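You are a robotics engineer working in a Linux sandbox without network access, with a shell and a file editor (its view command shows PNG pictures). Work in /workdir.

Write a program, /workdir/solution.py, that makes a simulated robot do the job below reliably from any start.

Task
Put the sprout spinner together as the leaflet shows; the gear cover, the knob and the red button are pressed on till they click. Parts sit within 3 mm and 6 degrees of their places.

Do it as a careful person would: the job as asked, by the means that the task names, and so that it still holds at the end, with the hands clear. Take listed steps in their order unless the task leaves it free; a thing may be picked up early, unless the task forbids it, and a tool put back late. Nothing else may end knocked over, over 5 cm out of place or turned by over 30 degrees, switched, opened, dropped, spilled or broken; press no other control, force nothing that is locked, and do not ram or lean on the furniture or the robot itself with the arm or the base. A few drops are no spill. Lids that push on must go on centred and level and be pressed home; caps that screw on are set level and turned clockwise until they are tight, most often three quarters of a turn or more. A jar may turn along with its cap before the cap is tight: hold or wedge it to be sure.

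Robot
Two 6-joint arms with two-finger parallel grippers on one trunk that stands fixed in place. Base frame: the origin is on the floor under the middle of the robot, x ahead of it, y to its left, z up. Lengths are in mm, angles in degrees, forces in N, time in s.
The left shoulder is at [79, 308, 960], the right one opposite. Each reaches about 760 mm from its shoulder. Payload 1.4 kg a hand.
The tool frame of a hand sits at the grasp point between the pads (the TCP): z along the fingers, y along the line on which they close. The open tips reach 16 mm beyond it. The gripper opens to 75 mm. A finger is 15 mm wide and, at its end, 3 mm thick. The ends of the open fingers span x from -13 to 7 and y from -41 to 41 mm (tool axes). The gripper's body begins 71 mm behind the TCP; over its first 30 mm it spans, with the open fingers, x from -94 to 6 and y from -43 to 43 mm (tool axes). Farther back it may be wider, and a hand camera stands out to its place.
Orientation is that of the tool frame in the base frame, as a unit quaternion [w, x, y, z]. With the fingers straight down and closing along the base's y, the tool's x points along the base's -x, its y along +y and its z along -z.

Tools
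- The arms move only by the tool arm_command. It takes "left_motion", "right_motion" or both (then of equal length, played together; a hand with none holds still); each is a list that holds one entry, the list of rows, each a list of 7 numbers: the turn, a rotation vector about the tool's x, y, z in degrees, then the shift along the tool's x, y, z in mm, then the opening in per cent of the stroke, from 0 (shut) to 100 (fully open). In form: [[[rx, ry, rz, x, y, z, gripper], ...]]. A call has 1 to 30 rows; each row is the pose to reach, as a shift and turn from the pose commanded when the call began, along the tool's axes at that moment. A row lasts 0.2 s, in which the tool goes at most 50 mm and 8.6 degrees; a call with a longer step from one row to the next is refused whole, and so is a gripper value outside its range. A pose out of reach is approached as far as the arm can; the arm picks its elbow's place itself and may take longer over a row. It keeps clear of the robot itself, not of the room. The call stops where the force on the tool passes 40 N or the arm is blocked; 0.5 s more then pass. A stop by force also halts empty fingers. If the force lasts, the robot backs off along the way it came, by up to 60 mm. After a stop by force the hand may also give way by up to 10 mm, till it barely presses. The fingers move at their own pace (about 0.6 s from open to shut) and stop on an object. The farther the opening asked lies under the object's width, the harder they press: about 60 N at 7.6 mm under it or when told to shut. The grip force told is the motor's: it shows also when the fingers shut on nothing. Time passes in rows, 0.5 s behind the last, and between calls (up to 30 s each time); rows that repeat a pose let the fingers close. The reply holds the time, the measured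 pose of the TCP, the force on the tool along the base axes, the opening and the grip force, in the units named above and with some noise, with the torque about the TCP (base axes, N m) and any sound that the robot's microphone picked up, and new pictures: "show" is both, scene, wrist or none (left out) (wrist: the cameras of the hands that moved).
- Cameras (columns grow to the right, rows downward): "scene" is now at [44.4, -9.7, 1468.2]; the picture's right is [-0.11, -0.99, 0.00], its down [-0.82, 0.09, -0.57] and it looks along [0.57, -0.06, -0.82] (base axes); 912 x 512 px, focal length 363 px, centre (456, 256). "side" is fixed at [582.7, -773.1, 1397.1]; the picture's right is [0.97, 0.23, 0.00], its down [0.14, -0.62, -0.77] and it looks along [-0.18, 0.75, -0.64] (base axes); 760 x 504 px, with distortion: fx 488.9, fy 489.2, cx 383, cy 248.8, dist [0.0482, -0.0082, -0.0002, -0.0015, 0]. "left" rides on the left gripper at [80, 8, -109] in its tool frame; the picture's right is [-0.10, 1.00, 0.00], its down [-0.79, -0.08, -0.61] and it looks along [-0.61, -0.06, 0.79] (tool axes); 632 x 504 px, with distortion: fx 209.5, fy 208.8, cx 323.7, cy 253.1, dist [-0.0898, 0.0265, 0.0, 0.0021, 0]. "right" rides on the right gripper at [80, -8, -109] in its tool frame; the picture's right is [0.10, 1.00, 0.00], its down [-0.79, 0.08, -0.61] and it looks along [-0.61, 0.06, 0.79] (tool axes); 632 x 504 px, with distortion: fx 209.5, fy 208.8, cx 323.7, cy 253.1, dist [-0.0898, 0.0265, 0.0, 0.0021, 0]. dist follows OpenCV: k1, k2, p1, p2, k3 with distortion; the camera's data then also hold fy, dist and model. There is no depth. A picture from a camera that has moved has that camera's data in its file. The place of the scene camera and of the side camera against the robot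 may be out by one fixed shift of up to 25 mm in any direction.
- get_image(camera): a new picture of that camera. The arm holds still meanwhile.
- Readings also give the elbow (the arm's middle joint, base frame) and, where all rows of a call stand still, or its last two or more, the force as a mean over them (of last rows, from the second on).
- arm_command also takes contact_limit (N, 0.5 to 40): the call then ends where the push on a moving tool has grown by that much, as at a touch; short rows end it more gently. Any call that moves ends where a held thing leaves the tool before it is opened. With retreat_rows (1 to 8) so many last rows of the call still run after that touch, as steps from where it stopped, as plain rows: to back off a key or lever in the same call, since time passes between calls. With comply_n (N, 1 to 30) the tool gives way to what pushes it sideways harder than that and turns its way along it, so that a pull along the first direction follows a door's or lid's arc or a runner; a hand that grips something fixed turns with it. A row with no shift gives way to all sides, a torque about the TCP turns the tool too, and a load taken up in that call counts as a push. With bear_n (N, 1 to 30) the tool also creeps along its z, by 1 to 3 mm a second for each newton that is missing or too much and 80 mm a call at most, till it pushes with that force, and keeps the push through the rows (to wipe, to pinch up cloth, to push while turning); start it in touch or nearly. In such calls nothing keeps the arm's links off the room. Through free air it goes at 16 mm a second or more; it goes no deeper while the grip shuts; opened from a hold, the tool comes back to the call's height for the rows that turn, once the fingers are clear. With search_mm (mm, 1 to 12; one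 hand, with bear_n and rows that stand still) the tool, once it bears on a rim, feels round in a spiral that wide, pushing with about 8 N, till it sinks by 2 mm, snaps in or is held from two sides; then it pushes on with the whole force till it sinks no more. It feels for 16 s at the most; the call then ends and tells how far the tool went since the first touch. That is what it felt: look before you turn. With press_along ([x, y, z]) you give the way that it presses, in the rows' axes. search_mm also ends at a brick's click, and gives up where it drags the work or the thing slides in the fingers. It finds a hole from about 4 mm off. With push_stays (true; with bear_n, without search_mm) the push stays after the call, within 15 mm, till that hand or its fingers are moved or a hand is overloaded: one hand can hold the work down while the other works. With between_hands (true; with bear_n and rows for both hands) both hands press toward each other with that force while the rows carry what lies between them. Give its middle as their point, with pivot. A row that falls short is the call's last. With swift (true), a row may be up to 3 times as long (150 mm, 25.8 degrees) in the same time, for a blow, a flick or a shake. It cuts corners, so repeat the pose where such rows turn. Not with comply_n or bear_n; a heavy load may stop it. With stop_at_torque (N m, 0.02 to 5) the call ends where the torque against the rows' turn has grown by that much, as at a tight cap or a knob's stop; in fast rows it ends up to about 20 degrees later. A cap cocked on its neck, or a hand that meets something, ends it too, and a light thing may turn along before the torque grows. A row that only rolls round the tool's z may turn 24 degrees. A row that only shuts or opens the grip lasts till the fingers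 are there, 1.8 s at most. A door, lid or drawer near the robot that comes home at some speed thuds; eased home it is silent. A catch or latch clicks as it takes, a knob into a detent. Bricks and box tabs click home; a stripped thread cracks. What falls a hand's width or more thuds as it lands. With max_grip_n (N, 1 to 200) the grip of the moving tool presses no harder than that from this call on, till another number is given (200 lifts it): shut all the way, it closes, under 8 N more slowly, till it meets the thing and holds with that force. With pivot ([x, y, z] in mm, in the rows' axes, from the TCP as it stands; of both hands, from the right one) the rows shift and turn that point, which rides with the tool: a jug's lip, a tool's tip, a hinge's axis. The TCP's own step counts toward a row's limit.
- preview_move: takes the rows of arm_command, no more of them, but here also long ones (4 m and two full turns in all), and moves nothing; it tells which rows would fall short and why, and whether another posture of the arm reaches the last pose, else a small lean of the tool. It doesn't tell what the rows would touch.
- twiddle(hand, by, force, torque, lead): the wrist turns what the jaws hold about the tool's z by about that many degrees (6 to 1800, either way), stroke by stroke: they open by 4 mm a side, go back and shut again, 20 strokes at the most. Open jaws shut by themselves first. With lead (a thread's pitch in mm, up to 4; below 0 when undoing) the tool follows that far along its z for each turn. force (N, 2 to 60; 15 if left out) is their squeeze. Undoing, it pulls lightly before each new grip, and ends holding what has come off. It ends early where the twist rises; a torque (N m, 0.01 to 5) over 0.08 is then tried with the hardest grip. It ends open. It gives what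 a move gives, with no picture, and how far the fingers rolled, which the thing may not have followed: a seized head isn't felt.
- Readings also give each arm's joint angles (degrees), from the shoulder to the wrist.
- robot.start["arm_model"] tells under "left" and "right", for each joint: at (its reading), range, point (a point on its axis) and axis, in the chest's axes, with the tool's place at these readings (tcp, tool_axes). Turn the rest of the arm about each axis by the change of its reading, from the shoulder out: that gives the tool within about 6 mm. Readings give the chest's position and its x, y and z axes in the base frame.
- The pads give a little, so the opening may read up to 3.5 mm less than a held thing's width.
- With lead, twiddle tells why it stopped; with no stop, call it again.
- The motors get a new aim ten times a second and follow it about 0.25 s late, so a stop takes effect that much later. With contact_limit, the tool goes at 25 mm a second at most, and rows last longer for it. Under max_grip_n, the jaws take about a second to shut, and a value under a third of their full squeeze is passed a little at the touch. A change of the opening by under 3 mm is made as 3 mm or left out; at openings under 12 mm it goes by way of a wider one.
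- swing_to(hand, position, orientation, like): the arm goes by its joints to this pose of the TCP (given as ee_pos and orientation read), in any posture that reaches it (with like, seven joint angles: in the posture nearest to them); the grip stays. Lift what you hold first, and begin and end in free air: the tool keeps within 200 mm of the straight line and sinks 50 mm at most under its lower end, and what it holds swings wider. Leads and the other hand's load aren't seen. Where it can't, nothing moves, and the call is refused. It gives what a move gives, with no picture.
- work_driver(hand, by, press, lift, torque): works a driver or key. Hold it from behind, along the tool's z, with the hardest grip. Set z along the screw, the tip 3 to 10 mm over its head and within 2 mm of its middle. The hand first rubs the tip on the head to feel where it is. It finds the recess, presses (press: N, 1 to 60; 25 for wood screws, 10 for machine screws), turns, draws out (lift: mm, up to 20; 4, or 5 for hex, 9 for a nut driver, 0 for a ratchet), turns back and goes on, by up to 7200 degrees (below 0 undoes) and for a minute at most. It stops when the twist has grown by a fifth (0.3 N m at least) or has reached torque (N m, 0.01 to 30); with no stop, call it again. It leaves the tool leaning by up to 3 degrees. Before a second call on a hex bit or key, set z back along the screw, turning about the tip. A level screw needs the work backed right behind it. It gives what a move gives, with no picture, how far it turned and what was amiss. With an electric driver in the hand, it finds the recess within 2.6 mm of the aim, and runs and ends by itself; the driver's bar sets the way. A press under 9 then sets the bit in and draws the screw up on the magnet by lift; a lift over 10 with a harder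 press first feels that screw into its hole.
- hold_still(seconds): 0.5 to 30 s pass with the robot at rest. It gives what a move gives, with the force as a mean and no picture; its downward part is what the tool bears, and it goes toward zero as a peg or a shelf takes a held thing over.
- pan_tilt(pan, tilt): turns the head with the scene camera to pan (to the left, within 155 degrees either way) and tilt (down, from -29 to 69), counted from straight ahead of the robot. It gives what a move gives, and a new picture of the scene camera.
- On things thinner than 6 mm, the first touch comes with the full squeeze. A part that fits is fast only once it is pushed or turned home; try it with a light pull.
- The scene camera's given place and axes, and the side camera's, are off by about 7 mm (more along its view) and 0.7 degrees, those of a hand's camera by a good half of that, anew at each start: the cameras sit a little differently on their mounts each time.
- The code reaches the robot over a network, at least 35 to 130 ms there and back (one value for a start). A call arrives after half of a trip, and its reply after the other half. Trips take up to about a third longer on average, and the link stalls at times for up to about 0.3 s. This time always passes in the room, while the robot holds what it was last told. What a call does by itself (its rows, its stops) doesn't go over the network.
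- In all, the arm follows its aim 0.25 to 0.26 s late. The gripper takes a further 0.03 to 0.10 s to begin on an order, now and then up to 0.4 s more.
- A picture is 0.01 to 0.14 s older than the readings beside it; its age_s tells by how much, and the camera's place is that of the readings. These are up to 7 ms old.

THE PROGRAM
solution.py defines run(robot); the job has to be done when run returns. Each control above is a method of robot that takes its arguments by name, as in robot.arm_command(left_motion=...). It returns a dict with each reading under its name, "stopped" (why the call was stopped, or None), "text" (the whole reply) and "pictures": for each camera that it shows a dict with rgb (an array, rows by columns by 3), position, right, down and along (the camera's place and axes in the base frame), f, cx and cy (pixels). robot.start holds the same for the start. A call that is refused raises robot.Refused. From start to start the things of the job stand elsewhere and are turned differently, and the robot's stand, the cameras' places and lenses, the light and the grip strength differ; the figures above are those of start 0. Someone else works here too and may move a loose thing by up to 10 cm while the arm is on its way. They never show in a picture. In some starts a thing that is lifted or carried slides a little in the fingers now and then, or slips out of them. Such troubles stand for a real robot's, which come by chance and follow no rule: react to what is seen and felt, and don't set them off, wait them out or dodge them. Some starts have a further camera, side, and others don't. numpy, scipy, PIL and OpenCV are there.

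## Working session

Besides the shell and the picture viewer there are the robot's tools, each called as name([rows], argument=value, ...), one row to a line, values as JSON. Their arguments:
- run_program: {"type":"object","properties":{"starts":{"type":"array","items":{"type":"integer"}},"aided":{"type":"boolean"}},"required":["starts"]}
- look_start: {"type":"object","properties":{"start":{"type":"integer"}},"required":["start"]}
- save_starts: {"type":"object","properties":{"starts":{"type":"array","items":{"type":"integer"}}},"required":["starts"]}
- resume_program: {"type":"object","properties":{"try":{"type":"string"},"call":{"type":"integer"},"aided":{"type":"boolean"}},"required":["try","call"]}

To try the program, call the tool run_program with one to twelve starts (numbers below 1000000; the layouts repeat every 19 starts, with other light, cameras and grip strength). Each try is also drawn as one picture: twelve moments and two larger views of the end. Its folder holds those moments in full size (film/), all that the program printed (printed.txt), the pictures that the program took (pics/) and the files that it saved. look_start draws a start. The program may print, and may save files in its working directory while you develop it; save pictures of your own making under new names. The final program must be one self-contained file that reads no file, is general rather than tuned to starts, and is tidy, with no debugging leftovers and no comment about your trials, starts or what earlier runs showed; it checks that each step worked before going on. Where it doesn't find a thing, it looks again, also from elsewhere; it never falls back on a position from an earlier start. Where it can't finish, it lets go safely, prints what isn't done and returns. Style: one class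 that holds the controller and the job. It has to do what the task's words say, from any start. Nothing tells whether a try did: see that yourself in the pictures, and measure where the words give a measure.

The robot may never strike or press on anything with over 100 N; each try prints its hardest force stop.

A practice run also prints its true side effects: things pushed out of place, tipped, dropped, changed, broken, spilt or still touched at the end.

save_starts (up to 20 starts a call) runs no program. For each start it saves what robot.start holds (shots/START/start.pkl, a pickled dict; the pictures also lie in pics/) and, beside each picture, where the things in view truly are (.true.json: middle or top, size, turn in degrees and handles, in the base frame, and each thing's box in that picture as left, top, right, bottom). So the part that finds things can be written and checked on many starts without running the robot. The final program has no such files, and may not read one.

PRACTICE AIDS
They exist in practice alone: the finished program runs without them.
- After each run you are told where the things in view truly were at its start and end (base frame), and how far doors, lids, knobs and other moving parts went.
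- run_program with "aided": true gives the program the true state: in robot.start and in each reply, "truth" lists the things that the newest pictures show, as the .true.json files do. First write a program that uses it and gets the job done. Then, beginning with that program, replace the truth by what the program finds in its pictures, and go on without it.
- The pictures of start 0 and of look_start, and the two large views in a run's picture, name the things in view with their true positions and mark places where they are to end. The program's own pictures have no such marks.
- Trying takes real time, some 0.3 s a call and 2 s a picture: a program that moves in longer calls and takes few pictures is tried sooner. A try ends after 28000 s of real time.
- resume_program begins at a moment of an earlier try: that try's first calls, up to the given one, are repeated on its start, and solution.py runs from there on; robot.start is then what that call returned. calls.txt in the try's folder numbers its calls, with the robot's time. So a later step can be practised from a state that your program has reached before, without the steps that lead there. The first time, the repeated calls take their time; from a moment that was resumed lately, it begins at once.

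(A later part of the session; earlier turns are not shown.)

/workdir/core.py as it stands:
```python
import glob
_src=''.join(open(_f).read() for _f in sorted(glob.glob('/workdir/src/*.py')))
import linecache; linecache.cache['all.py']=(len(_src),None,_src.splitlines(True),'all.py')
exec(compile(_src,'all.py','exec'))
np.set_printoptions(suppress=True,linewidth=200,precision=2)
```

```bash
cd /workdir && cat src/g_seeing.py src/h_planning.py
```

```text
    # ------------------------------------------------------------ seeing

    def shoot(self, camera):
        """A view from the last reply's picture, or a new one; its camera's pose stays in the filter for a while."""
        if camera not in (self.reply.get("pictures") or {}):
            self.reply = {**self.reply, "pictures": self.robot.get_image(camera=camera)["pictures"]}
        view = make_view(self.reply["pictures"].pop(camera))
        view.tints = tint_masks(view.image, self.white.setdefault(camera, white_level(view.image)))
        view.frame = self.views.pop(0).frame if len(self.views) == len(VIEWS) else VIEWS[len(self.views)]
        view.side, view.hand = camera, []
        self.attach(view.frame, None, like=camera + " camera")
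        if camera in self.arms:
            tool, width = self.at(camera, camera + " camera"), self.arms[camera].width
            view.hand = [(self.fingers[s], tool @ shift(y=s * width / 2)) for s in (-1, 1)] + [(self.palm, tool)]
        self.views.append(view)
        return view

    def around(self, view, name):
        """What else may stand before or behind a thing in a view."""
        others = [(self.parts[other].shape, self.at(other, view.frame)) for other in sorted(self.known - {name})]
        board = self.at("board", view.frame)
        return view.hand + others + [(self.ring, board)] + [(self.board, board @ shift(z=-1.5))] * (name != "board")

    def match(self, view, name, extra=0.0, guess=None):
        """Fits a thing's edges to a view from where it is believed or guessed to be; None where too little of it shows."""
        shape = self.board if name == "board" else self.parts[name].shape
        prior, J = self.relative(name, view.frame)
        others, up = self.around(view, name), self.at(view.frame)[2, :3]
        distance, radius = norm(apply(prior, (shape.low + shape.high) / 2)), norm(shape.high - shape.low) / 3
        pixel, sight = distance / view.focal[0], twice(turn_onto(UP, prior[:3, 3]))
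        tilt = 0.1 + 0.3 * pixel / radius / DEG
        floor = sight @ doubt(0.08 + 0.15 * pixel, 0.2 + 0.3 * pixel * distance / radius, tilt, tilt) @ sight.T
        spread = J @ self.P @ J.T + floor
        T, near = (prior, spread + extra) if guess is None else (guess, extra)
        middle = T
        for search in (True, False):
            edges = expected_edges(view, shape, T, others, up)
            if edges.trust.sum() < 12 or edges.shown < 0.2 and name not in self.placed:
                return None
            fit = fit_edges(view, edges, T, middle, near, search)
            T = fit.T
        soften = np.linalg.inv(np.eye(6) + fit.told @ floor)
        fit.told, fit.pull = soften @ fit.told, soften @ fit.pull
        fit.surprise = gap(T, prior) @ np.linalg.solve(spread, gap(T, prior))
        fit.cover = self.coverage(view, name, T, others)
        fit.good = fit.quality > 0.11 and fit.cover > 0.6
        return fit

    def coverage(self, view, name, T, others):
        """The share of a part's unhidden bulk at T that shows the part's colour."""
        if name == "board" or self.parts[name].tint == "white":
            return 1.0
        X = apply(T, self.parts[name].inner)
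        X = X[in_picture(view, X)]
        for shape, at in others + [(self.glass, self.at(bowl, view.frame)) for bowl in self.known & {"bowl"}]:
            Y = apply(inv(at), X - 3 * unit(X))
            X = X[np.isinf(first_hit(shape, Y, np.broadcast_to(inv(at)[:3, 3], Y.shape)))]
        tint = self.parts[name].tint
        mask = (view.tints[tint] | view.tints["shade"] & (tint == "grey")).astype(np.float32)
        return sample(mask, project(view, X)[None]).mean() if len(X) > 8 else 1.0

    def track(self, view, name, slip=None):
        """Updates the belief from a view. slip is how far the thing may have moved unnoticed, in the room's axes."""
        fit = self.match(view, name)
        if slip is not None:
            camera = twice(self.at(view.frame))
            wide = self.match(view, name, camera.T @ slip @ camera)
            if wide and wide.good and wide.surprise > 16 and (not fit or not fit.good or fit.surprise > 25
                                                              or wide.quality > 1.25 * fit.quality):
                parent = twice(self.at(self.nodes[name].parent))
                self.loosen(name, parent.T @ slip @ parent)
                fit, wide.surprise = wide, 0
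        if fit and fit.good and fit.surprise < 30:
            self.absorb(name, view.frame, fit.T, fit.told, fit.pull)
            return fit
        return None

    def look(self, side, but=()):
        """A hand's picture, in which the board and the nearest large parts tell where that hand truly is."""
        view = self.shoot(side)
        large = [name for name in self.known if name not in but and name != self.arms[side].held
                 and self.parts[name].radius > 45 and self.nodes[name].parent == "board"]
        for name in ["board"] + sorted(large, key=lambda name: norm(self.at(name, view.frame)[:3, 3]))[:2]:
            self.track(view, name)
        return view

    def calibrate_mount(self, side):
        """Finds where the camera sits on its hand from the outline of the fingers."""
        view = self.shoot(side)
        prior, J = self.relative(side, side + " camera")
        fit = fit_edges(view, finger_edges(self.arms[side].width), prior, prior, J @ self.P @ J.T)
        soften = np.linalg.inv(np.eye(6) + fit.told @ doubt(0.15, 0.4, 0.15, 0.1))
        if fit.quality > 0.4:
            self.absorb(side, side + " camera", fit.T, soften @ fit.told, soften @ fit.pull)
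        return fit

    def find_board(self, view):
        prior, J = self.relative("board", view.frame)
        spread = J @ self.P @ J.T + doubt(2, 2, 0.2, 0.2)
        near = np.linalg.inv(np.linalg.inv(spread) + np.linalg.inv(doubt(6, 10, 1.2, 0.8)))
        fit = self.match(view, "board", near, fit_board(view, prior, spread))
        if fit and fit.quality > 0.25:
            self.absorb("board", view.frame, fit.T, fit.told, fit.pull)
            return True
        return False

    def free_mask(self, view, name):
        """The pixels of a part's colour; those that the fingers or another known thing may account for count less."""
        part = self.parts[name]
        mask, free = view.tints[part.tint], np.ones(view.image.shape[:2], np.float32)
        bodies = [(other == "bowl", 0.6 * (self.parts[other].tint != part.tint),
                   apply(self.at(other, view.frame), self.parts[other].hull)) for other in self.known - {name}]
        bodies += [(False, 0.6 * (part.tint != "grey"), apply(T, shape.corners)) for shape, T in view.hand[:2]]
        for _, share, X in sorted(bodies, key=lambda body: (body[0], norm(body[2].mean(0))), reverse=True):
            if (X[:, 2] > 15).all():
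                outline = cv2.convexHull(project(view, X).astype(np.int32))
                cv2.polylines(cv2.fillConvexPoly(free, outline, share), [outline], True, share, 3)
        return mask * free

    def spot(self, view, name, tried=()):
        """The likeliest place of a part's middle on the table, in the board's frame, leaving out the places tried."""
        part = self.parts[name]
        places, score = patch_scores(view, self.free_mask(view, name), self.at("board", view.frame),
                                     part.tint == "white", *part.spot)
        for place in tried:
            score[norm(places[..., :2] - place[:2]) < part.spot[0] + 20] = -1
        return places.reshape(-1, 3)[score.argmax()] + part.centre[2] * UP if score.max() > 0.12 else None

    def viewpoint(self, side, point, size, swing, slant, least=0):
        """A free tool pose from which the camera sees a thing well, about swing degrees off the arm's own heading."""
        radial, options = heading(point - self.arms[side].links[0][:3, 3]), []
        mount, near = self.nodes[side + " camera"].value[:3, 3], max(least, 45 + 1.5 * size)
        for turn, steep, below, far in product(range(-60, 61, 15), (-16, -8, 0, 8, 24), range(10, 43, 8), (0, 15, 30, 50, 80, 130)):
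            if below + (size + 5) / (near + far) / DEG < 54:
                sight = aimed(point, radial + swing + turn, min(slant + steep, 70)) @ shift(z=-near - far)
                T = sight @ pose(rot([0, (37.6 - below) * DEG, 0])) @ shift(*-mount)
                options.append(((turn / 20) ** 2 + (steep / 8) ** 2 + ((below - 18) / 20) ** 2 + far / 12, T))
        costs, poses = map(np.array, zip(*options))
        poses = poses[np.argsort(costs)]
        poses = poses[slack(self.arms[side], self.joints(side, poses)) > 3]
        if not len(poses):
            raise Mishap("a place is out of sight")
        for T in poses[self.room(side, poses, 75) > 12]:
            line = point + np.outer(np.arange(size + 10, 150, 3), unit(apply(T, mount) - point))
            if self.distances(line, near=point).min() > min(size, 8):
                return T
        return poses[self.room(side, poses, 75).argmax()]

    def turn_by(self, views, name, mark):
        """Tells from teeth, squares, ears or holes how a part is turned about its own axis."""
        shape, spins = mark
        sums, blur = np.zeros((len(spins), 2)), 1.6 if self.parts[name].tint == "white" else 0.8
        for view in views:
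            T, others, up = self.at(name, view.frame), self.around(view, name), self.at(view.frame)[2, :3]
            for k, spin in enumerate(spins):
                edges = expected_edges(view, shape, T @ pose(rz(spin)), others, up, limit=160)
                if len(edges.P):
                    sums[k] += edge_support(view, edges, T @ pose(rz(spin)), blur)
        scores = sums[:, 0] / (sums[:, 1] + 0.3 * sums[:, 1].mean() + 1)
        self.nodes[name].value = self.nodes[name].value @ pose(rz(spins[scores.argmax()]))
        return scores

    def rest(self, name):
        """A part that stands about upright on the board or the table, and leans on nothing, does so exactly."""
        T, part = self.at(name, "board"), self.parts[name]
        level = 0.0 if apply(T, part.cloud)[:, 2].mean() > part.centre[2] - BOARD[2] / 2 else -BOARD[2]
        flat = pose(turn_onto(T[:3, 2], UP) @ T[:3, :3], (*T[:2, 3], level))
        if angle(T[:3, 2], UP) < 14 and abs(apply(T, part.cloud) - apply(flat, part.cloud))[:, 2].mean() < 3.5:
            self.assume(name, "board", flat, doubt(1e3, 0.3, 0.2, 1e3))

    def guesses(self, views, name, point):
        """Poses that a part near this point may have: as last seen, upright, or as the outline of its colour suggests."""
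        part, normals, offsets = self.parts[name], [], []
        found = [self.at(name, "board")] if name in self.known else []
        if part.tint == "white":
            return found + [shift(*point - part.centre)]
        for view in views:
            camera = self.at(view.frame, "board")
            planes = outline_planes(view, self.free_mask(view, name) > 0, apply(inv(camera), point), part.radius)
            if planes is None:
                return found
            normals.append(planes @ camera[:3, :3].T)
            offsets.append(normals[-1] @ camera[:3, 3])
        fits = fit_outlines(part, np.vstack(normals), np.concatenate(offsets))
        return found + [T for misfit, T in fits if misfit < 1.25 * fits[0][0] + 0.15 or T[2, 2] > 0.98]

    def identify(self, views, name, point):
        """Settles a part's pose from views of a point in the board's frame; False where it isn't there."""
        belief, part, trials = (self.P.copy(), dict(self.nodes)), self.parts[name], []

        def refit(T, covariance):
            self.P, self.nodes = belief[0].copy(), dict(belief[1])
            self.add(name, "board", T, covariance)
            fits = [self.track(view, name) for view in views]
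            return sum(fit.quality * min(fit.cover / 0.85, 1) for fit in fits if fit) / len(views)

        for T in self.guesses(views, name, point):
            if part.tint == "white":
                refit(T, doubt(5, 1, 0.5, 1))
                self.turn_by(views, name, part.key)
                T = self.nodes[name].value
            quality = refit(T, doubt(4, 1, 1, 3) if part.tint == "white" else doubt(2.5, 2.5, 5, 5))
            T, afloat = self.nodes[name].value, self.distances(apply(self.at(name), part.cloud), (name,)).min()
            trials.append((quality * (1.25 if T[2, 2] > 0.98 else 1) / (1 + (afloat / 8) ** 2), T))
        merit, T = max(trials, key=lambda trial: trial[0], default=(0, None))
        if merit < 0.1:
            self.P, self.nodes = belief
            return False
        if part.key and part.tint != "white":
            self.add(name, "board", T, 0)
            self.turn_by(views, name, part.key)
            T = self.nodes[name].value
        refit(T, doubt(1.5, 1.5, 3, 2))
        self.rest(name)
        self.known.add(name)
        return merit

    # ------------------------------------------------------------ planning

    def distances(self, X, without=(), near=None):
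        """How far points in the room are from the table, the leaflet behind it and all known things."""
        Y = apply(inv(self.at("board")), X)
        beyond = np.maximum(abs(Y[..., :2]) - BOARD[:2], 0)
        room = np.where(beyond.any(-1), np.hypot(norm(beyond), np.maximum(Y[..., 2], 0)), Y[..., 2])
        room = np.minimum.reduce([room, Y[..., 2] + BOARD[2], 240 + np.maximum(Y[..., 2], 0) / 4 - Y[..., 0], 590 - abs(Y[..., 1])])
        bodies = [(self.parts[name].field, self.at(name)) for name in self.known if name not in without]
        for field, T in bodies + [(self.ring_field, self.at("board"))]:
            middle = apply(T, (field.low + field.high) / 2)
            if near is None or norm((middle - near)[:2]) > 20:
                close = (abs(X - middle) < abs(T[:3, :3]) @ (field.high - field.low) / 2).all(-1)
                room[close] = np.minimum(room[close], value_at(field, apply(inv(T), X[close])))
        return room

    def clearance(self, cloud, poses, without):
        """For each tool pose, the least room beyond what the points of a cloud need."""
        least = [np.zeros(0)]
        for first in range(0, len(poses), 100):
            T = poses[first:first + 100]
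            X = cloud[:, :3] @ T[:, :3, :3].transpose(0, 2, 1) + T[:, None, :3, 3]
            least.append((self.distances(X, without) - cloud[:, 3]).min(1))
        return np.concatenate(least)

    def room(self, side, poses, opening, load=True):
        """The clearance of the hand, and of what it holds, at each tool pose."""
        cloud, held = hand_cloud(opening), self.arms[side].held
        if held and load:
            points = apply(self.at(held, side), self.parts[held].cloud)
            cloud = np.vstack([cloud, np.c_[points, np.zeros(len(points))]])
        return self.clearance(cloud, poses, (held,))

    def holds(self, name):
        """The grips on a part in which the hand stays clear of the part itself."""
        part = self.parts[name]
        if not hasattr(part, "sifted"):
            part.sifted, keep = True, np.ones(len(part.holds), bool)
            for k, hold in enumerate(part.holds):
                if k == 0 or hold["opening"] != part.holds[k - 1]["opening"]:
                    cloud = hand_cloud(hold["opening"])
                keep[k] = (value_at(part.field, apply(hold["tool"], cloud[:, :3])) - cloud[:, 3]).min() > 0.9
            part.holds = part.holds[keep]
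        return part.holds

    def reach_cost(self, side, poses):
        """The cost of tool poses by the arm's ease and the tool's slant; inf where it can't go straight down to them."""
        left = np.minimum(*(slack(self.arms[side], self.joints(side, raised(poses, h)), 8) for h in (0, 40)))
        slant = np.arccos(np.clip(-poses[..., 2, 2], -1, 1)) / DEG
        return np.where(left > 1, (np.maximum(14 - left, 0) / 7) ** 2 + ((slant - 15) / 20) ** 2, np.inf)

    def room_cost(self, poses, opening, name):
        """The cost of tool poses by how narrow or blind they are; inf where the hand would touch something on its way down."""
        low, high = (self.clearance(hand_cloud(opening), raised(poses, h), (name,)) for h in (0, 14))
        cost = (np.maximum(2 - low, 0) / 1.5) ** 2 + (np.maximum(9 - high, 0) / 4) ** 2
        return np.where((low > 0.4) & (high > 3), cost + 3 * (self.clearance(SIGHT, poses, (name,)) < 0), np.inf)

    def takes(self, side, name):
        """The grips that a hand can make on a part as it lies, with their costs."""
        holds, T = self.holds(name).copy(), self.at(name)
        holds["cost"] += self.reach_cost(side, T @ holds["tool"])
        for opening in set(holds["opening"]):
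            some = np.isfinite(holds["cost"]) & (holds["opening"] == opening)
            holds["cost"][some] += self.room_cost(T @ holds["tool"][some], opening, name)
        return holds[np.isfinite(holds["cost"])]

    def best_pair(self, side, name, holds, goals, costs):
        """The cheapest of these grips with one of these poses of the part to end in, or None."""
        goals = np.broadcast_to(goals, (len(holds), np.shape(costs)[-1], 4, 4))
        total, best = holds["cost"][:, None] + costs, None
        i, j = np.nonzero(np.isfinite(total))
        ends = goals[i, j] @ holds["tool"][i]
        total = total[i, j] + self.reach_cost(side, ends)
        order = np.argsort(total)[:min(np.isfinite(total).sum(), 3000)]
        for first in range(0, len(order), 60):
            some = order[first:first + 60]
            if best and total[some[0]] > best.cost:
                break
            for width in set(holds["width"][i[some]]):
                alike = some[holds["width"][i[some]] == width]
                cost = total[alike] + self.room_cost(ends[alike], width + 8, name)
                k = alike[cost.argmin()]
                if cost.min() < (best.cost if best else np.inf):
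                    best = Record(cost=cost.min(), side=side, hold=holds[i[k]], goal=goals[i[k], j[k]])
        return best

    def plan(self, name, goals):
        """The cheapest way to take a part as it lies and set it at one of the goals, (pose in the room, cost)."""
        poses, costs = map(np.array, zip(*goals))
        return cheapest(self.best_pair(side, name, self.takes(side, name), poses, costs) for side in SIDES)

    def seats(self, name):
        """The poses in the room at which a part sits right, each with a cost for differing from the leaflet."""
        place = SEATS[name]
        T = self.at(place.on) @ place.T
        if name == "plate":
            spins = [(spin, 4.0 * (spin % 90 > 0)) for spin in range(0, 360, 15)]
        elif name == "lid":
            spins = [(spin, 3 * (1 - np.cos((heading(T[:, 0]) + spin + 20) * DEG))) for spin in (0, 180)]
        elif name == "small gear":
            T[:2, 3] = self.at("plate")[:2, 3]
            spins = [(heading(self.at("plate", "lid")[:, 0]) + spin, 0.0) for spin in range(0, 360, 90)]
        elif name == "large gear":
            meshing = LARGE_PITCH * (np.arange(22) - heading(self.at("small gear", "lid")[:, 0]) / SMALL_PITCH)
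            spins = [(spin, (wrap(spin, 90) / 4) ** 2) for spin in meshing]
        elif name == "crank":
            off = 180 - heading(self.at("large gear", "lid")[:, 0])
            spins = [(spin, (abs(wrap(off - spin)) - abs(wrap(off, 90))) / 3) for spin in range(0, 360, 90)]
        else:
            spins = [(spin, 0.0) for spin in range(0, 360, 360 if self.parts[name].symmetry else 15)]
        return [(T @ pose(rz(spin)), cost) for spin, cost in spins]

    def free_spots(self, name, border, margin, without=()):
        """Places on the board, in the room's frame, with a margin around a part however it is turned."""
        x, y = np.meshgrid(np.arange(border - BOARD[0], BOARD[0] - border, 12), np.arange(border - BOARD[1], BOARD[1] - border, 12))
        spots, part = apply(self.at("board"), np.c_[x.ravel(), y.ravel(), 0 * x.ravel()]), self.parts[name]
        radius = 68 if name == "bowl" else norm(part.cloud[:, :2] - part.centre[:2]).max()
        room = norm(spots - apply(self.at("board"), RING.at)) - 14
        for other in self.known - {name, *without}:
            cloud = apply(self.at(other), self.parts[other].cloud[::3])
            room = np.minimum(room, norm(spots[:, None, :2] - cloud[:, :2]).min(1))
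        return spots[room > radius + margin]

    def spare_spots(self, name, avoid=None):
        """Places where a part can be left for a while, away from the one to avoid."""
        large = self.parts[name].radius > 60
        for margin in (18, 8, -100):
            spots = self.free_spots(name, 66 if large else 45, margin)
            if avoid is not None:
                spots = spots[norm((spots - avoid)[:, :2]) > 125 + self.parts[name].radius]
            if len(spots):
                return spots

    def arm_distances(self, spots):
        return np.array([norm(spots[..., :2] - arm.links[0][:2, 3]) for arm in self.arms.values()])

    def plan_detour(self, name, goals, avoid=None):
        """A place and turn on the board for a part, from which one of the goals can be reached."""
        part, holds, T = self.parts[name], self.holds(name), self.at(name)
        spots = self.spare_spots(name, avoid)
        reach, here = self.arm_distances(spots), norm((spots - T[:3, 3])[:, :2])
        chosen = {ease.argmin() for r in (*reach, reach.max(0)) for far in (340, 420) for ease in (abs(r - far) + 0.3 * here,)}
        mids = np.array([pose(rz(spin), spots[k]) @ shift(*-part.centre[:2]) for k in chosen for spin in range(0, 360, 15)])
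        onward = np.full(len(mids), np.inf if goals else 0.0)
        for side in SIDES if goals else ():
            poses, costs = map(np.array, zip(*goals[:1 if not part.symmetry else None]))
            ends = poses @ holds["tool"][:, None]
            total = holds["cost"][:, None] + costs + self.reach_cost(side, ends)
            i, j = np.unravel_index(np.argsort(total, axis=None)[:min(np.isfinite(total).sum(), 240)], total.shape)
            cost = total[i, j] + self.room_cost(ends[i, j], holds["width"].max() + 8, name)
            if len(cost):
                onward = np.minimum(onward, (cost + self.reach_cost(side, mids[:, None] @ holds["tool"][i])).min(1))
        far = norm(mids[:, :2, 3] - T[:2, 3]) / 300
        options = [(mid, cost) for mid, cost in zip(mids, onward + far) if np.isfinite(cost)]
        return (options and self.plan(name, options)
                or cheapest(self.plan_lying(side, name, self.takes(side, name), avoid) for side in SIDES))

    def plan_lying(self, side, name, holds, avoid=None):
        """The cheapest way to leave a part on the board from one of these grips, as nearly upright as the hand can turn it."""
        part, spots = self.parts[name], self.spare_spots(name, avoid)
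        ease = abs(norm(spots[:, :2] - self.arms[side].links[0][:2, 3]) - 400) + 0.2 * norm((spots - self.at(name)[:3, 3])[:, :2])
        spot, best = spots[ease.argmin()], None
        radial = heading(spot - self.arms[side].links[0][:3, 3])
        tools = np.array([aimed(spot, radial + yaw, pitch, roll) for yaw in range(-90, 91, 45)
                          for pitch in range(-60, 61, 5) for roll in range(-45, 46, 15)])
        for some in np.array_split(holds[np.argsort(holds["cost"])[:400]], 4):
            goals = tools @ np.linalg.inv(some["tool"])[:, None]
            tilt = np.arccos(np.clip(goals[..., 2, 2], -1, 1)) / DEG
            for T in (goals[i, j] for i, j in np.argwhere(tilt < 8)):
                T[:3, :3] = turn_onto(T[:3, 2], UP) @ T[:3, :3]
            goals[..., :3, 3] = spot - goals[..., :3, :3] @ part.centre
            goals[..., 2, 3] = spot[2] - np.min([goals[..., 2, :3] @ corner for corner in part.hull], 0)
            useful = tilt < max(angle(self.at(name)[:3, 2], UP) - 25, 8) + 180 * bool(self.arms[side].held)
            costs = np.where(useful, (tilt > 8) * (6 + tilt), np.inf)
            best = cheapest([best, self.best_pair(side, name, some, goals, costs)])
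        return best
```

```bash
cd /workdir && cat src/i_job.py
```

```text
    # ------------------------------------------------------------ finding the parts

    def get_ready(self):
        """Calibrates cameras and arms on the board, and notes where everything lies."""
        self.add("board", None, shift(520, 0, 750), doubt(90, 50, 0.01, 7))
        for side in SIDES:
            self.park(side, show="wrist")
            self.calibrate_mount(side)
            self.grip(side, 45, show="wrist")
            self.calibrate_mount(side)
            self.arms[side].opening = 75
        for pan, tilt in ((0, 56), (0, 66), (20, 50), (-20, 50)):
            self.read(self.robot.pan_tilt(pan=pan, tilt=tilt))
            self.add("scene camera", None, make_view(self.reply["pictures"]["scene"]).told, doubt(16, 16, 0.8, 0.8))
            scene = self.shoot("scene")
            if self.find_board(scene):
                break
        else:
            raise Mishap("the board is not in sight")
        places = {}
        for name in sorted(self.parts, key=lambda name: -self.parts[name].spot[0]):
            place = self.spot(scene, name)
            if place is not None:
                places[name] = place
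                self.add(name, "board", shift(*place - self.parts[name].centre), doubt(6, 6, 5, 5))
                self.known.add(name)
        for side, sign in SIDES.items():
            views, board = [], self.at("board")
            for x, y, z, yaw, pitch in ((-170, 330, 200, -5, 10), (-120, 260, 140, 20, 14), (-110, 110, 150, -30, 12)):
                self.travel(side, aimed(apply(board, (x, sign * y, z)), sign * yaw, pitch), show="wrist")
                views.append(self.shoot(side))
                self.find_board(views[-1])
            for name, place in places.items():
                if (place[1] > 0) == (sign > 0) and self.parts[name].radius > 30:
                    self.identify(views, name, place)
            self.park(side)

    def side_for(self, point):
        return list(self.arms)[self.arm_distances(point).argmin()]

    def clear_other(self, side):
        self.park(next(other for other in SIDES if other != side))

    def view_from(self, side, *where, but=()):
        self.clear_other(side)
        self.arms[side].opening = 75
        self.travel(side, self.viewpoint(side, *where), show="wrist")
        return self.look(side, but)

    def examine(self, name, point):
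        """Looks at a point in the board's frame from two sides; True where the part is found there."""
        where = apply(self.at("board"), point)
        side = self.side_for(where)
        views = [self.view_from(side, where, self.parts[name].radius, swing * SIDES[side], 42, 135, but=(name,))
                 for swing in (30, -30)]
        return self.identify(views, name, point)

    def read_square(self, name):
        """Looks closely from two sides at how a part's square is turned."""
        (height, slant), side, views = SQUARES[name], self.side_for(self.at(name)[:3, 3]), []
        for swing in (-22, 22):
            views.append(self.view_from(side, apply(self.at(name), height * UP), 12, swing * SIDES[side], slant, but=(name,)))
            self.track(views[-1], name)
        self.turn_by(views, name, self.parts[name].square)

    def overview(self, camera):
        if camera == "scene":
            for side in SIDES:
                self.park(side)
            return self.shoot(camera)
        self.clear_other(camera)
        sign = SIDES[camera]
        self.travel(camera, aimed(apply(self.at("board"), (-60, 230 * sign, 230)), -25 * sign, 0), show="wrist")
        return self.look(camera)

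    def find(self, name):
        """Finds a loose part where it was last seen, or else anywhere on the table or on another part."""
        part, tried = self.parts[name], []
        if name in self.known:
            if self.examine(name, apply(self.at(name, "board"), part.centre)):
                return
            self.known.discard(name)
        for camera in ("scene", "scene", *SIDES, "scene", *SIDES):
            view = self.overview(camera)
            place = self.spot(view, name, tried)
            if place is not None:
                tried.append(place)
                sight = place + np.outer(np.arange(210, 20, -3), unit(self.at(view.frame, "board")[:3, 3] - place))
                higher = sight[self.distances(apply(self.at("board"), sight)) < min(part.centre[2], 10)][:1]
                if any(self.examine(name, point) for point in [*higher[:part.tint != "white"], place]):
                    return
        raise Mishap(f"the {name} is not to be seen")

    # ------------------------------------------------------------ handling a part

    def see_load(self, side, view):
        """Tracks the held part, which may have slid or turned between the pads."""
        arm, tool = self.arms[side], self.at(side)
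        axes = carry(self.at(arm.held)[:3, 3] - apply(tool, PAD)) @ twice(tool)
        slip = axes @ np.diag([3, 0.6, 3, 2 * DEG, 8 * DEG, 2 * DEG]) ** 2 @ axes.T
        return arm.width > arm.gripped / 2 - 1 and self.track(view, arm.held, slip)

    def check_load(self, side, view):
        if not self.see_load(side, view):
            raise Mishap(f"the {self.arms[side].held} is not in the hand as it should be")

    def take(self, name, plan):
        side, hold, arm = plan.side, plan.hold, self.arms[plan.side]
        self.clear_other(side)
        arm.opening = hold["opening"]
        self.travel(side, raised(self.at(name) @ hold["tool"], 26), show="wrist")
        if not self.track(self.look(side, but=(name,)), name, doubt(4, 0.3, 1, 4)):
            raise Mishap(f"the {name} is no longer where it was")
        self.settle(side, raised(self.at(name) @ hold["tool"], 15), PAD, 0.8)
        if not self.track(self.shoot(side), name):
            raise Mishap(f"the {name} is no longer where it was")
        goal = self.at(name) @ hold["tool"]
        if self.miss(side, raised(goal, 15), PAD) > 1.5:
            self.settle(side, raised(goal, 15), PAD, 0.8)
        if self.descend(side, self.at(side)[2, 3] - goal[2, 3], 3) > 3:
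            self.lift(side, 25, 4)
            raise Mishap(f"the fingers met something on their way to the {name}")
        self.attach(name, side)
        self.grip(side, 0, show="wrist")
        arm.held, arm.hold, arm.gripped = name, hold, arm.width
        if not -4.5 < arm.width - hold["width"] < 3:
            self.let_go(side)
            raise Mishap(f"the fingers did not close on the {name}")
        self.loosen(name, np.diag([0.5, 2, 0.3, 1.5 * DEG, 1 * DEG, 2 * DEG]) ** 2)
        axes = twice(hold["tool"])
        self.assume(side, name, hold["tool"], axes @ np.diag([1e3, 0.4, 1e3, 3 * DEG, 1e3, 1e3]) ** 2 @ axes.T)
        self.see_load(side, self.shoot(side))
        self.lift(side, 18, 5, show="wrist")
        self.loosen(name, doubt(0.15, 0.15, 0.7, 0.7))
        self.check_load(side, self.shoot(side))

    def tool_for(self, side, T, height):
        """The tool pose at which the held part is this high over T."""
        return raised(T, height) @ self.at(side, self.arms[side].held)

    def let_go(self, side, spare=9):
        """Eases off, opens the fingers a little and takes them up and away."""
        arm = self.arms[side]
        for _ in range(5):
            if self.overdrive(side) > 4 or arm.unsure and arm.force[2] > 3:
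                self.glide(side, max(self.overdrive(side) - 2.5, 3) * UP, 2)
        name, arm.held = arm.held, None
        self.attach(name, "board")
        self.grip(side, np.clip(arm.width + spare, 14, 75))
        self.lift(side, 28, 6)

    def set_down(self, side, goal):
        """Puts the held part on the board."""
        name = self.arms[side].held
        self.travel(side, self.tool_for(side, goal, 14), show="wrist")
        seen = self.see_load(side, self.look(side))
        self.settle(side, self.tool_for(side, goal, 7), PAD, 2.0)
        self.descend(side, self.at(name)[2, 3] - goal[2, 3] + (0.5 if seen else 8), 2.5)
        self.let_go(side, 10 if goal[2, 2] > 0.99 else 16)
        self.loosen(name, doubt(1.5, 1.5, 3, 3))
        self.rest(name)

    def move(self, name, plan):
        if plan is None:
            raise Mishap(f"no way to take the {name}")
        self.take(name, plan)
        self.set_down(plan.side, plan.goal)

    def put_back(self, side):
        """Leaves the held part on the board, or notes where it may have fallen."""
        arm = self.arms[side]
        name, hold = arm.held, np.array([arm.hold])
        if arm.width > arm.gripped / 2 - 1:
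            hold["tool"] = self.at(side, name)
            plan = self.plan_lying(side, name, hold)
            if plan:
                return self.set_down(side, plan.goal)
            self.descend(side, 200, 4)
            return self.let_go(side)
        T, arm.held = self.at(name), None
        fall = next(d for d in range(0, 900, 3) if self.distances(apply(raised(T, -d), self.parts[name].cloud), (name,)).min() < 1)
        self.add(name, "board", inv(self.at("board")) @ raised(T, -fall), doubt(5, 5, 5, 5))

    def recover(self):
        """Frees the hands after a mishap."""
        for side, arm in self.arms.items():
            for _ in range(3):
                try:
                    if arm.held:
                        self.put_back(side)
                except Mishap as mishap:
                    print(mishap)
            if arm.held:
                self.let_go(side)

    # ------------------------------------------------------------ fitting a part

    def see_stack(self, view):
        """Tracks what is already put together, as far as it shows; the number of parts seen."""
        return sum(bool(self.track(view, name, doubt(0.4, 0.4, 4, 10) if name == "crank" else None))
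                   for name in reversed(["bowl", *self.placed]) if HIDDEN_BY.get(name) not in self.placed)

    def see_both(self, side):
        view = self.look(side, but=("bowl",))
        if not self.see_stack(view):
            raise Mishap("the bowl is no longer where it was")
        self.check_load(side, view)

    def height(self, name):
        """How high a part is over its seat."""
        return (self.at(name, SEATS[name].on) - SEATS[name].T)[2, 3]

    def sits(self, name, height=3.0):
        T = inv(SEATS[name].T) @ self.at(name, SEATS[name].on)
        lean = angle(T[:3, 2], UP) - 60 / self.parts[name].radius - SEATS[name].droop
        return T[2, 3] < height and norm(T[:3, 3]) < height + 3 and lean < height

    def note_seated(self, name):
        place = SEATS[name]
        sag = shift(7) @ pose(rot([0, place.droop * DEG, 0])) @ shift(-7)
        self.add(name, place.on, place.T @ pose(rz(heading(self.at(name, place.on)[:, 0]))) @ sag,
                 doubt(0.3, 0.3, 0.3 + place.droop / 4, 2))

    def work_in(self, side, attempt):
        """Lowers the lined-up part, then twists, presses and feels round till it is home; False where it stays out."""
        name = self.arms[side].held
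        place, self.clicked = SEATS[name], False

        def twist():
            degrees = place.twist * (1 + min(attempt, 1))
            self.swivel(side, self.at(name)[:3, 3], degrees * np.sin(np.linspace(0, 2 * np.pi, 12 + int(0.75 * degrees))))

        def press(*forces):
            for force in forces:
                if not self.clicked:
                    self.push(side, force)

        def feel():
            self.feel(side, 3 + attempt)

        def is_home(height):
            if not self.clicked:
                self.sink(side)
            self.loosen("bowl", doubt(0.5, 0.01, 0.01, 0.4))
            self.loosen(name, doubt(0.2, 0.2, 1, 1))
            self.see_both(side)
            return self.clicked if place.click else self.sits(name, height)

        self.glide(side, -(self.height(name) - max(place.entry - 4, 0)) * UP, 1.5)
        if is_home(1.5):
            return True
        if place.click:
            steps = [lambda: press(8, 15), feel, lambda: press(15, 22, 30)]
        else:
            steps = [twist] * bool(place.twist) + [lambda: press(6), feel] + [twist] * bool(place.twist)
        for step in steps:
            step()
            if is_home(0.45 * place.entry):
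                return True
        return False

    def point_crank(self, side):
        """Turns the crank, which the hand holds, till it points at the button's post as in the leaflet."""
        off = wrap(180 - heading(self.at("crank", "lid")[:, 0]))
        if abs(off) > 2:
            self.attach("crank", side)
            self.swivel(side, self.at("large gear")[:3, 3], np.linspace(0, off, 6 + int(abs(off) / 2)))
            self.attach("crank", side if self.arms[side].held == "crank" else "large gear")

    def insert(self, side, planned):
        """Lines the held part up over its seat, works it in and leaves it there."""
        arm = self.arms[side]
        name, place = arm.held, SEATS[arm.held]

        def above(height):
            seat = max((T for T, _ in self.seats(name)), key=lambda T: T[:3, 0] @ planned[:3, 0])
            goal = self.tool_for(side, seat @ shift(z=place.entry), height - place.entry)
            if slack(arm, self.joints(side, goal)) < 0:
                raise Mishap(f"the {name} cannot reach its seat in this grip")
            return goal

        self.travel(side, above(place.entry + 16), show="wrist")
        for attempt in range(3):
            self.see_both(side)
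            for _ in range(3):
                point = self.at(name, side)[:3, 3]
                self.settle(side, above(place.entry + 4), point, 0.35)
                self.see_both(side)
                if self.miss(side, above(0), point) < 0.6:
                    break
            if self.work_in(side, attempt):
                break
            self.lift(side, place.entry + 10 - self.height(name), 3)
            self.regain(side)
        else:
            raise Mishap(f"the {name} does not go onto its seat")
        if name in ("crank", "knob"):
            self.point_crank(side)
        self.let_go(side)
        self.note_seated(name)

    def check_seated(self, side, name):
        point = apply(self.at(name), self.parts[name].centre)
        view = self.view_from(side, point, max(self.parts[name].radius, 35), 0, 45, but=("bowl",))
        self.see_stack(view)
        return self.track(view, name, doubt(2, 4, 4, 4)) and self.sits(name)

    # ------------------------------------------------------------ the steps

    def bring_bowl(self):
        """Stands the bowl where both arms can work on it from above."""
        moves = dict.fromkeys(self.parts, 0)
        for _ in range(10):
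            try:
                self.find("bowl")
                if self.arm_distances(self.at("bowl")[:3, 3]).max() < 532:
                    return
                light = [name for name in sorted(self.known) if self.parts[name].radius < 60 and moves[name] < 3]
                spots = self.free_spots("bowl", 58, 8, without=light)
                blocked = {name: np.array([norm((apply(self.at(name), self.parts[name].cloud) - spot)[:, :2]).min() < 100
                                           for spot in spots]) for name in light}
                reach = self.arm_distances(spots).max(0)
                edge = apply(inv(self.at("board")), spots)[:, 0] < 65 - BOARD[0]
                best = (np.maximum(reach - 490, 0) ** 2 / 400 + 1.5 * edge + 2 * sum(blocked.values())).argmin()
                for name in light:
                    if blocked[name][best]:
                        moves[name] += 1
                        self.find(name)
                        self.move(name, self.plan_detour(name, [], avoid=spots[best]))
                goals = [(pose(rz(spin), spots[best]), abs(wrap(spin, 90)) / 30) for spin in range(0, 360, 15)]
                self.move("bowl", self.plan("bowl", goals) or self.plan_detour("bowl", goals))
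            except Mishap as mishap:
                print(mishap)
                self.recover()

    def fit(self, name):
        """Gets one part onto its seat, by way of the board where the grip has to change; False where it can't."""
        for _ in range(9):
            try:
                self.find(name)
                if not SEATS[name].click and self.sits(name):
                    self.note_seated(name)
                    return True
                if name in SQUARES:
                    self.read_square(name)
                goals = self.seats(name)
                plan = self.plan(name, goals)
                if plan is None or plan.cost > 9:
                    detour = self.plan_detour(name, goals)
                    if plan is None or detour and detour.cost + 4 < plan.cost:
                        self.move(name, detour)
                        continue
                self.take(name, plan)
                self.insert(plan.side, plan.goal)
                if self.check_seated(plan.side, name) or SEATS[name].click:
                    return True
                print(f"the {name} does not seem to sit right")
            except Mishap as mishap:
                print(mishap)
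                self.recover()
        return False

    def run(self):
        self.get_ready()
        self.bring_bowl()
        self.assemble()

    def assemble(self):
        for name in [name for name in SEATS if name not in self.placed]:
            if name in TURNED_AS:
                self.read_square(TURNED_AS[name])
            if not self.fit(name):
                print(f"not done: the {name}")
                break
            self.placed.append(name)
        for side in SIDES:
            self.park(side)


def run(robot):
    Assembler(robot).run()
```

```bash
cd /workdir && cat dev.py && cat smoke.sh lg.sh && ls runs && df -h /workdir | tail -1
```

```text
"dev wrapper: logs replies and belief; not part of the final program"
import os,sys,time,pickle,copy,traceback,json
os.environ['OMP_NUM_THREADS']=os.environ['OPENBLAS_NUM_THREADS']='1'
import core; from core import *
NAMES={'bowl':'spinner bowl','basket':'spinner basket','plate':'drive plate','lid':'spinner lid','small gear':'small gear','large gear':'large gear','gear cover':'gear cover','crank':'spinner crank','knob':'crank knob','button':'brake button','board':'spinner board'}
D6=np.r_[1,1,1,[1/DEG]*3]
def ps(T): return '(%.1f %.1f %.1f y%.1f t%.1f)'%(*T[:3,3],heading(T[:3,0]),angle(T[:3,2],UP))
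class Tap:
    def __init__(s,r,log): s.r=r; s.start=vars(r).get('first',r.start); s.n=vars(r).get('n0',0); s.f=open('calls.pkl','wb'); s.Refused=r.Refused; s.log=log; s.keep('start',{'n0':s.n},s.start)
    def keep(s,k,kw,o):
        o=dict(o); o['pictures']={c:{**p,'rgb':cv2.imencode('.png',p['rgb'],[cv2.IMWRITE_PNG_COMPRESSION,1])[1]} for c,p in (o.get('pictures') or {}).items()}
        pickle.dump((k,kw,o),s.f); s.f.flush()
    def __getattr__(s,k):
        def f(**kw):
            o=getattr(s.r,k)(**kw); s.n+=1; s.keep(k,kw,o)
            s.truth={t['name']:t for t in o['truth']} if o.get('truth') else vars(s).get('truth',{})
            extra=[l for l in o['text'].split('\n') if l and not l.startswith(('t:','left_','right_','chest','head pan','left joints','right joints','stops so far','taken','truth'))]
            if extra or o['stopped']: s.log('   !!',o['stopped'],extra)
            return o
        return f
def records(folder):
    f=open(folder+'/calls.pkl','rb')
    while True:
        try: k,kw,o=pickle.load(f)
        except EOFError: return
        for p in o['pictures'].values(): p['rgb']=cv2.imdecode(p['rgb'],1)
        yield k,kw,o
class End(BaseException): pass
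class Replay:
    Refused=RuntimeError
    def __init__(s,folder): s.it=records(folder); s.start=next(s.it)[2]; s.n=0
    def __getattr__(s,k):
        def f(**kw):
            r=next(s.it,None); s.n+=1
            if r is None or r[0]!=k: raise End('%d %s'%(s.n,k))
            return r[2]
        return f
class Enough(BaseException): pass
class Dev(Assembler):
    hold={'tool':np.eye(4)}
    def __init__(s,robot,out='log.txt',tap=True):
        s.out=open(out,'w'); s.robot=robot=Tap(robot,s.log) if tap else robot; s.t0=time.process_time(); s.depth=0; s.snaps=open('snaps.pkl','wb') if tap else None
        super().__init__(robot); core.print=s.say
    def log(s,*a): print('%3d'%s.robot.n,*a,file=s.out,flush=True)
    limit=7
    def say(s,*a):
        s.log('>>>',*a); print(s.robot.n,*a); s.limit-=1
        if s.limit==0: raise Enough()
    def state(s):
        return copy.deepcopy(dict(P=s.P.astype(np.float32).astype(float),nodes=s.nodes,known=s.known,placed=s.placed,white=s.white,arms=s.arms))
    def dump(s,tag,**k):
        if s.snaps: pickle.dump(dict(tag=tag,n=s.robot.n,state={**s.state(),'P':s.P},**k),s.snaps); s.snaps.flush()
    def shoot(s,c):
        v=super().shoot(c); v.n=s.robot.n; s.dump('view',camera=c,frame=v.frame); return v
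    def track(s,v,name,slip=None):
        before=s.at(name,v.frame); s._fits=[]; f=super().track(v,name,slip)
        if not s.depth:
            s.log('     track',v.side,name,'OK' if f else 'NO',' | '.join('-' if not g else 'q%.2f c%.2f s%.0f d%s'%(g.quality,g.cover,g.surprise,np.round(gap(g.T,before)*D6,1)) for g in s._fits))
        return f
    def match(s,*a):
        f=super().match(*a)
        if hasattr(s,'_fits'): s._fits.append(f and copy.copy(f))
        return f
    def calibrate_mount(s,side):
        f=super().calibrate_mount(side); s.log('mount',side,round(f.quality,2),s.nodes[side+' camera'].value[:3,3])
    def find_board(s,v):
        r=super().find_board(v); s.log('board',v.side,r,ps(s.at('board')),s.joint_errors(v.side)/DEG if v.side in SIDES else ''); return r
    def spot(s,v,name,tried=()):
        p=super().spot(v,name,tried); s.log('spot',name,None if p is None else apply(s.at('board'),p).round()); return p
    def settle(s,side,goal,point,tol):
        n=s.robot.n; super().settle(side,goal,point,tol); s.log('   settle',s.robot.n-n,'miss %.2f'%s.miss(side,goal,point),'dz %.1f'%(s.at(side)-goal)[2,3],'lag',s.arms[side].lag/DEG)
    def rel(s,side):
        name=s.arms[side].held
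        if name in SEATS and SEATS[name].on in s.known:
            T,J=s.relative(name,SEATS[name].on); return '%s sd %s'%(ps(inv(SEATS[name].T)@T),(np.sqrt(np.diag(J@s.P@J.T))*D6).round(1))
        return ''
    def glide(s,side,way,pace,**k):
        z=s.at(side)[2,3]; super().glide(side,way,pace,**k); s.log('   glide %.1f went %.1f'%(way[2],s.at(side)[2,3]-z),'over %.1f'%s.overdrive(side),'F',s.arms[side].force,s.rel(side).split(' sd')[0] if norm(s.at(side)[:2,3]-s.at('bowl')[:2,3])<90 else '')
    def descend(s,side,d,p):
        r=super().descend(side,d,p); s.log('   descend left %.1f'%r); return r
    def grip(s,side,o,**k):
        super().grip(side,o,**k); s.log('   grip',o,'w',s.arms[side].width,'f',s.reply[side+'_gripper_force'])
    def take(s,name,plan): s.log('TAKE',name); s.hold=plan.hold; s.dump('take',name=name,plan=plan); super().take(name,plan)
    def insert(s,side,T): s.log('INSERT',s.arms[side].held); s.dump('insert',side=side,T=T); super().insert(side,T)
    def feel(s,side,w):
        t=s.reply['t']; super().feel(side,w); s.log('   feel',w,s.rel(side),s.reply[side+'_mean force'],'%.0fs'%(s.reply['t']-t))
    def turn_by(s,views,name,mark):
        sq=mark is s.parts[name].square
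        if sq: s.dump('square',name=name,views=[(v.n,v.side,v.frame) for v in views])
        sc=super().turn_by(views,name,mark); o=np.argsort(-sc)[:4]; s.log('   square' if sq else '   spin',name,np.array(mark[1])[o],sc[o].round(3),ps(s.at(name)))
    def identify(s,views,name,place):
        s.dump('identify',name=name,place=place,views=[(v.n,v.side,v.frame) for v in views])
        s.depth+=1; t=time.process_time(); r=super().identify(views,name,place); s.depth-=1
        s.log('IDENT',name,round(r,2),ps(s.at(name)) if r else '','%.1fs'%(time.process_time()-t)); return r
    def showplan(s,tag,name,p,t):
        if p:
            H=s.at(name)@p.hold['tool']; E=p.goal@p.hold['tool']
            s.log(tag,name,p.side,'cost %.1f'%p.cost,'pitch %.0f/%.0f yaw %.0f/%.0f'%(angle(H[:3,2],-UP),angle(E[:3,2],-UP),heading(H[:3,1])-90,heading(E[:3,1])-90),'w',p.hold['width'],'to',ps(p.goal),'%.1fs'%(time.process_time()-t))
        else: s.log(tag,name,None)
        return p
    def plan(s,name,goals):
        t=time.process_time(); s.dump('plan',name=name); return s.showplan('PLAN',name,super().plan(name,goals),t)
    def plan_lying(s,side,name,*a):
        t=time.process_time(); return s.showplan('LYING',name,super().plan_lying(side,name,*a),t)
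    def swivel(s,side,axis,spins):
        super().swivel(side,axis,spins); s.log('   swivel %.0f %.0f'%(abs(spins).max(),spins[-1]),'over %.1f'%s.overdrive(side),s.rel(side).split(' sd')[0])
    def push(s,side,f):
        super().push(side,f); s.log('   push',f,s.clicked,s.rel(side).split(' sd')[0])
    def regain(s,side):
        if s.arms[side].unsure:
            b=s.arms[side].aim-s.arms[side].q; super().regain(side); s.log('   regain',b/DEG,(s.arms[side].aim-s.arms[side].q)/DEG)
    def see_load(s,side,v):
        r=super().see_load(side,v)
        s.log('   load',s.arms[side].held,bool(r),(gap(s.at(s.arms[side].held,side),inv(s.hold['tool']))*D6).round(1),'w',s.arms[side].width,s.rel(side).split(' sd')[0] if norm(s.at(side)[:2,3]-s.at('bowl')[:2,3])<90 else ''); return r
    def work_in(s,side,a):
        s.dump('work',side=side); n=s.robot.n; s.used=[]; name=s.arms[side].held; r=super().work_in(side,a); s.log('WORK',name,a,r,s.robot.n-n,'h %.1f'%s.height(name)); return r
    def check_seated(s,side,name):
        r=super().check_seated(side,name); s.log('SEATED',name,bool(r),ps(inv(SEATS[name].T)@s.at(name,SEATS[name].on)),'bowl',ps(s.at('bowl')))
        for k in ('lid','large gear','crank',name):
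            t=vars(s.robot).get('truth',{}).get(NAMES[k]); t and s.log('   TRUE',{a:b for a,b in t.items() if a!='box'})
        return r
    def fit(s,name): s.log('FIT',name); s.dump('fit',name=name); return super().fit(name)
    def finish(s):
        import resource
        s.log('END',{k:ps(s.at(k)) for k in s.known},'cpu %.0f rss %.0f'%(time.process_time()-s.t0,resource.getrusage(0).ru_maxrss/1e3)); print('placed',len(s.placed),'calls',s.robot.n)
def go(robot,f=None):
    A=Dev(robot)
    try: f(A) if f else A.run()
    except Enough: pass
    except Exception: A.limit=9; A.say(traceback.format_exc()[-700:])
    A.finish()
def snaps(folder):
    f=open(folder+'/snaps.pkl','rb')
    while True:
        try: yield pickle.load(f)
        except EOFError: return
class Again:
    def __init__(s,r,first,n): s.r=r; s.first=first; s.n0=n
    def __getattr__(s,k): return getattr(s.r,k)
def resume(robot,cases):
    "cases: {(folder,n): f(A,snap)}; picks the one whose reply is robot.start"
    for (folder,n),f in cases.items():
        folder='/workdir/runs/'+folder; it=records(folder); _,kw,first=next(it); o=None
        for k,(_,_,r) in enumerate(it,kw.get('n0',0)+1):
            if 'left_ee_pos' in r: o=r
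            if k==n: last=r; break
        if 'left_ee_pos' in robot.start and norm(np.subtract(o['left_ee_pos']+o['right_ee_pos'],robot.start['left_ee_pos']+robot.start['right_ee_pos']))<6 or 'left_ee_pos' not in robot.start: break
    else: raise SystemExit('no case')
    A=Dev(Again(robot,first,n)); S=list(snaps(folder)); sn=([x for x in S if x['n']==n] or [x for x in S if x['n']==n+1][:1])[-1]
    for k,v in sn['state'].items(): setattr(A,k,v)
    A.hold=next((a.hold for a in A.arms.values() if a.held and hasattr(a,'hold')),A.hold)
    A.reply={**o,**robot.start}; A.read(A.reply); A.views=[]
    try: f(A,sn)
    except Enough: pass
    except Exception: A.limit=9; A.say(traceback.format_exc()[-700:])
    A.finish()
mkdir -p /tmp/smoke; cd /tmp/smoke; python - <<'E2'
import sys,runpy; sys.path.insert(0,'/workdir'); import dev
try: runpy.run_path('/workdir/solution.py')['run'](dev.Replay('/workdir/runs/010_start2'))
except dev.End as e: print('ended',e)
E2
tail -3 log.txt | cut -c1-150
# lg.sh RUN START from to [pattern to drop]
awk -v a=$3 -v b=$4 '$1>=a && $1<=b' runs/$1_start$2/log.txt | grep -v -E "${5:-track|spin}" | sed 's/  */ /g; s/ lag .*//' | cut -c1-${W:-150}
002_start2
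003_start2
004_start2
005_start18
006_start2
006_start4
006_start7
007_start2
007_start7
008_start0
008_start1
008_start10
008_start11
008_start2
008_start3
008_start4
008_start5
008_start6
008_start7
008_start8
008_start9
009_start12
009_start15
009_start17
009_start18
009_start2
009_start8
010_start2
010_start7
011_start7
012_start7
013_start1
013_start10
013_start14
013_start4
013_start5
013_start7
014_start1
014_start10
014_start4
014_start5
014_start7
015_start10
015_start14
015_start19
015_start21
015_start27
015_start4
015_start5
015_start7
016_start5
017_start5
018_start5
/dev/vda        252G  4.5G   77G   6% /
```

```bash
cd /workdir && for d in 002_start2 003_start2 004_start2 005_start18; do echo $d; ls runs/$d runs/$d/pics | head -80 | tr '\n' ' '; echo; done; ls v | tr '\n' ' '; cat crop.py
```

```text
002_start2
runs/002_start2: calls.txt film film.png pics printed.txt solution.py  runs/002_start2/pics: 000_left.json 000_left.png 000_right.json 000_right.png 000_scene.json 000_scene.png 000_side.json 000_side.png 001_right.json 001_right.png 002_right.json 002_right.png 004_right.json 004_right.png 005_right.json 005_right.png 006_right.json 006_right.png 008_right.json 008_right.png 009_right.json 009_right.png 010_right.json 010_right.png 012_right.json 012_right.png 015_left.json 015_left.png 016_left.json 016_left.png 
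003_start2
runs/003_start2: calls.txt film film.png pics printed.txt solution.py  runs/003_start2/pics: 000_left.json 000_left.png 000_right.json 000_right.png 000_scene.json 000_scene.png 000_side.json 000_side.png 002_left.json 002_left.png 004_left.json 004_left.png 005_left.json 005_left.png 006_left.json 006_left.png 009_left.json 009_left.png 010_left.json 010_left.png 011_left.json 011_left.png 014_left.json 014_left.png 015_left.json 015_left.png 016_left.json 016_left.png 019_left.json 019_left.png 020_left.json 020_left.png 021_left.json 021_left.png 
004_start2
runs/004_start2: calls.txt film film.png pics printed.txt shots.pkl solution.py  runs/004_start2/pics: 000_left.json 000_left.png 000_right.json 000_right.png 000_scene.json 000_scene.png 000_side.json 000_side.png 004_left.json 004_left.png 005_left.json 005_left.png 007_left.json 007_left.png 009_left.json 009_left.png 011_left.json 011_left.png 012_left.json 012_left.png 018_right.json 018_right.png 019_right.json 019_right.png 020_right.json 020_right.png 023_right.json 023_right.png 024_right.json 024_right.png 026_right.json 026_right.png 030_right.json 030_right.png 031_right.json 031_right.png 032_right.json 032_right.png 034_right.json 034_right.png 035_right.json 035_right.png 040_right.json 040_right.png 041_right.json 041_right.png 042_right.json 042_right.png 044_right.json 044_right.png 045_right.json 045_right.png 050_right.json 050_right.png 051_right.json 051_right.png 052_right.json 052_right.png 054_right.json 054_right.png 055_right.json 055_right.png 060_right.json 060_right.png 061_right.json 061_right.png 062_right.json 062_right.png 063_right.json 063_right.png 
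005_start18
runs/005_start18: calls.txt film film.png pics printed.txt shots.pkl solution.py  runs/005_start18/pics: 000_left.json 000_left.png 000_right.json 000_right.png 000_scene.json 000_scene.png 000_side.json 000_side.png 003_scene.json 003_scene.png 005_left.json 005_left.png 006_left.json 006_left.png 008_left.json 008_left.png 009_left.json 009_left.png 010_left.json 010_left.png 014_left.json 014_left.png 016_left.json 016_left.png 017_left.json 017_left.png 018_left.json 018_left.png 020_left.json 020_left.png 024_left.json 024_left.png 025_left.json 025_left.png 026_left.json 026_left.png 028_left.json 028_left.png 029_left.json 029_left.png 033_left.json 033_left.png 035_left.json 035_left.png 036_left.json 036_left.png 037_left.json 037_left.png 039_left.json 039_left.png 043_left.json 043_left.png 044_left.json 044_left.png 045_left.json 045_left.png 047_left.json 047_left.png 048_left.json 048_left.png 054_right.json 054_right.png 055_right.json 055_right.png 056_right.json 056_right.png 057_right.json 057_right.png 059_right.json 059_right.png 
a.png b.png layouts.txt o1.txt o2.txt obs5.pkl obs7.pkl poses.pkl res5.pkl res7.pkl sc0.png sc12.png sc18.png sc6.png self.pkl views.pkl views2.pkl from pv import *
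def crop(folder,n,name,P,half,size=300,names=()):
    r=Run(folder); sn=[x for x in r.S if x['tag']=='view' and x['n']>=n][0]; n=sn['n']; v=r.view(n,sn['camera']); A=r.A
    for k in ['board',name]: A.track(v,k)
    T=A.at(name,v.frame); c=apply(T,P); z=unit(c); up=A.at(v.frame)[2,:3]; x=unit(np.cross(z,up)); y=np.cross(z,x)
    u,w=np.meshgrid(*[np.linspace(-half,half,size)]*2); m=project(v,c+u[...,None]*x+w[...,None]*y).astype(np.float32)
    raw=r.R[n][2]['pictures'][sn['camera']]['rgb']; im=cv2.remap(raw,m[...,0],m[...,1],cv2.INTER_CUBIC).astype(float)
    lo,hi=np.percentile(im,[1,99.5]); im=gam(np.clip((im-lo)/(hi-lo)*255,0,255),.8)
    for k in names:
        X=edges_of(A,v,k); X=X*(c@z/(X@z))[:,None]-c
        for a in (np.c_[X@x,X@y]/half+1)/2*(size-1): cv2.circle(im,(int(a[0]*16),int(a[1]*16)),12,(255,0,255),-1,cv2.LINE_AA,4)
    return text(im,'%s %d %.0fmm'%(folder[-2:],n,norm(c)))
if __name__=='__main__':
    ims=[crop(f'runs/014_start{s}',n,'plate',(0,0,17),16) for s,n in ((7,72),(7,95),(7,96),(5,103))]
    ims+=[crop(f'runs/014_start{s}',n,'lid',(0,0,4),h) for s,n,h in ((7,125,16),(7,158,30),(5,154,30),(5,163,30))]
    save('v/a.png',grid(ims,4))
```

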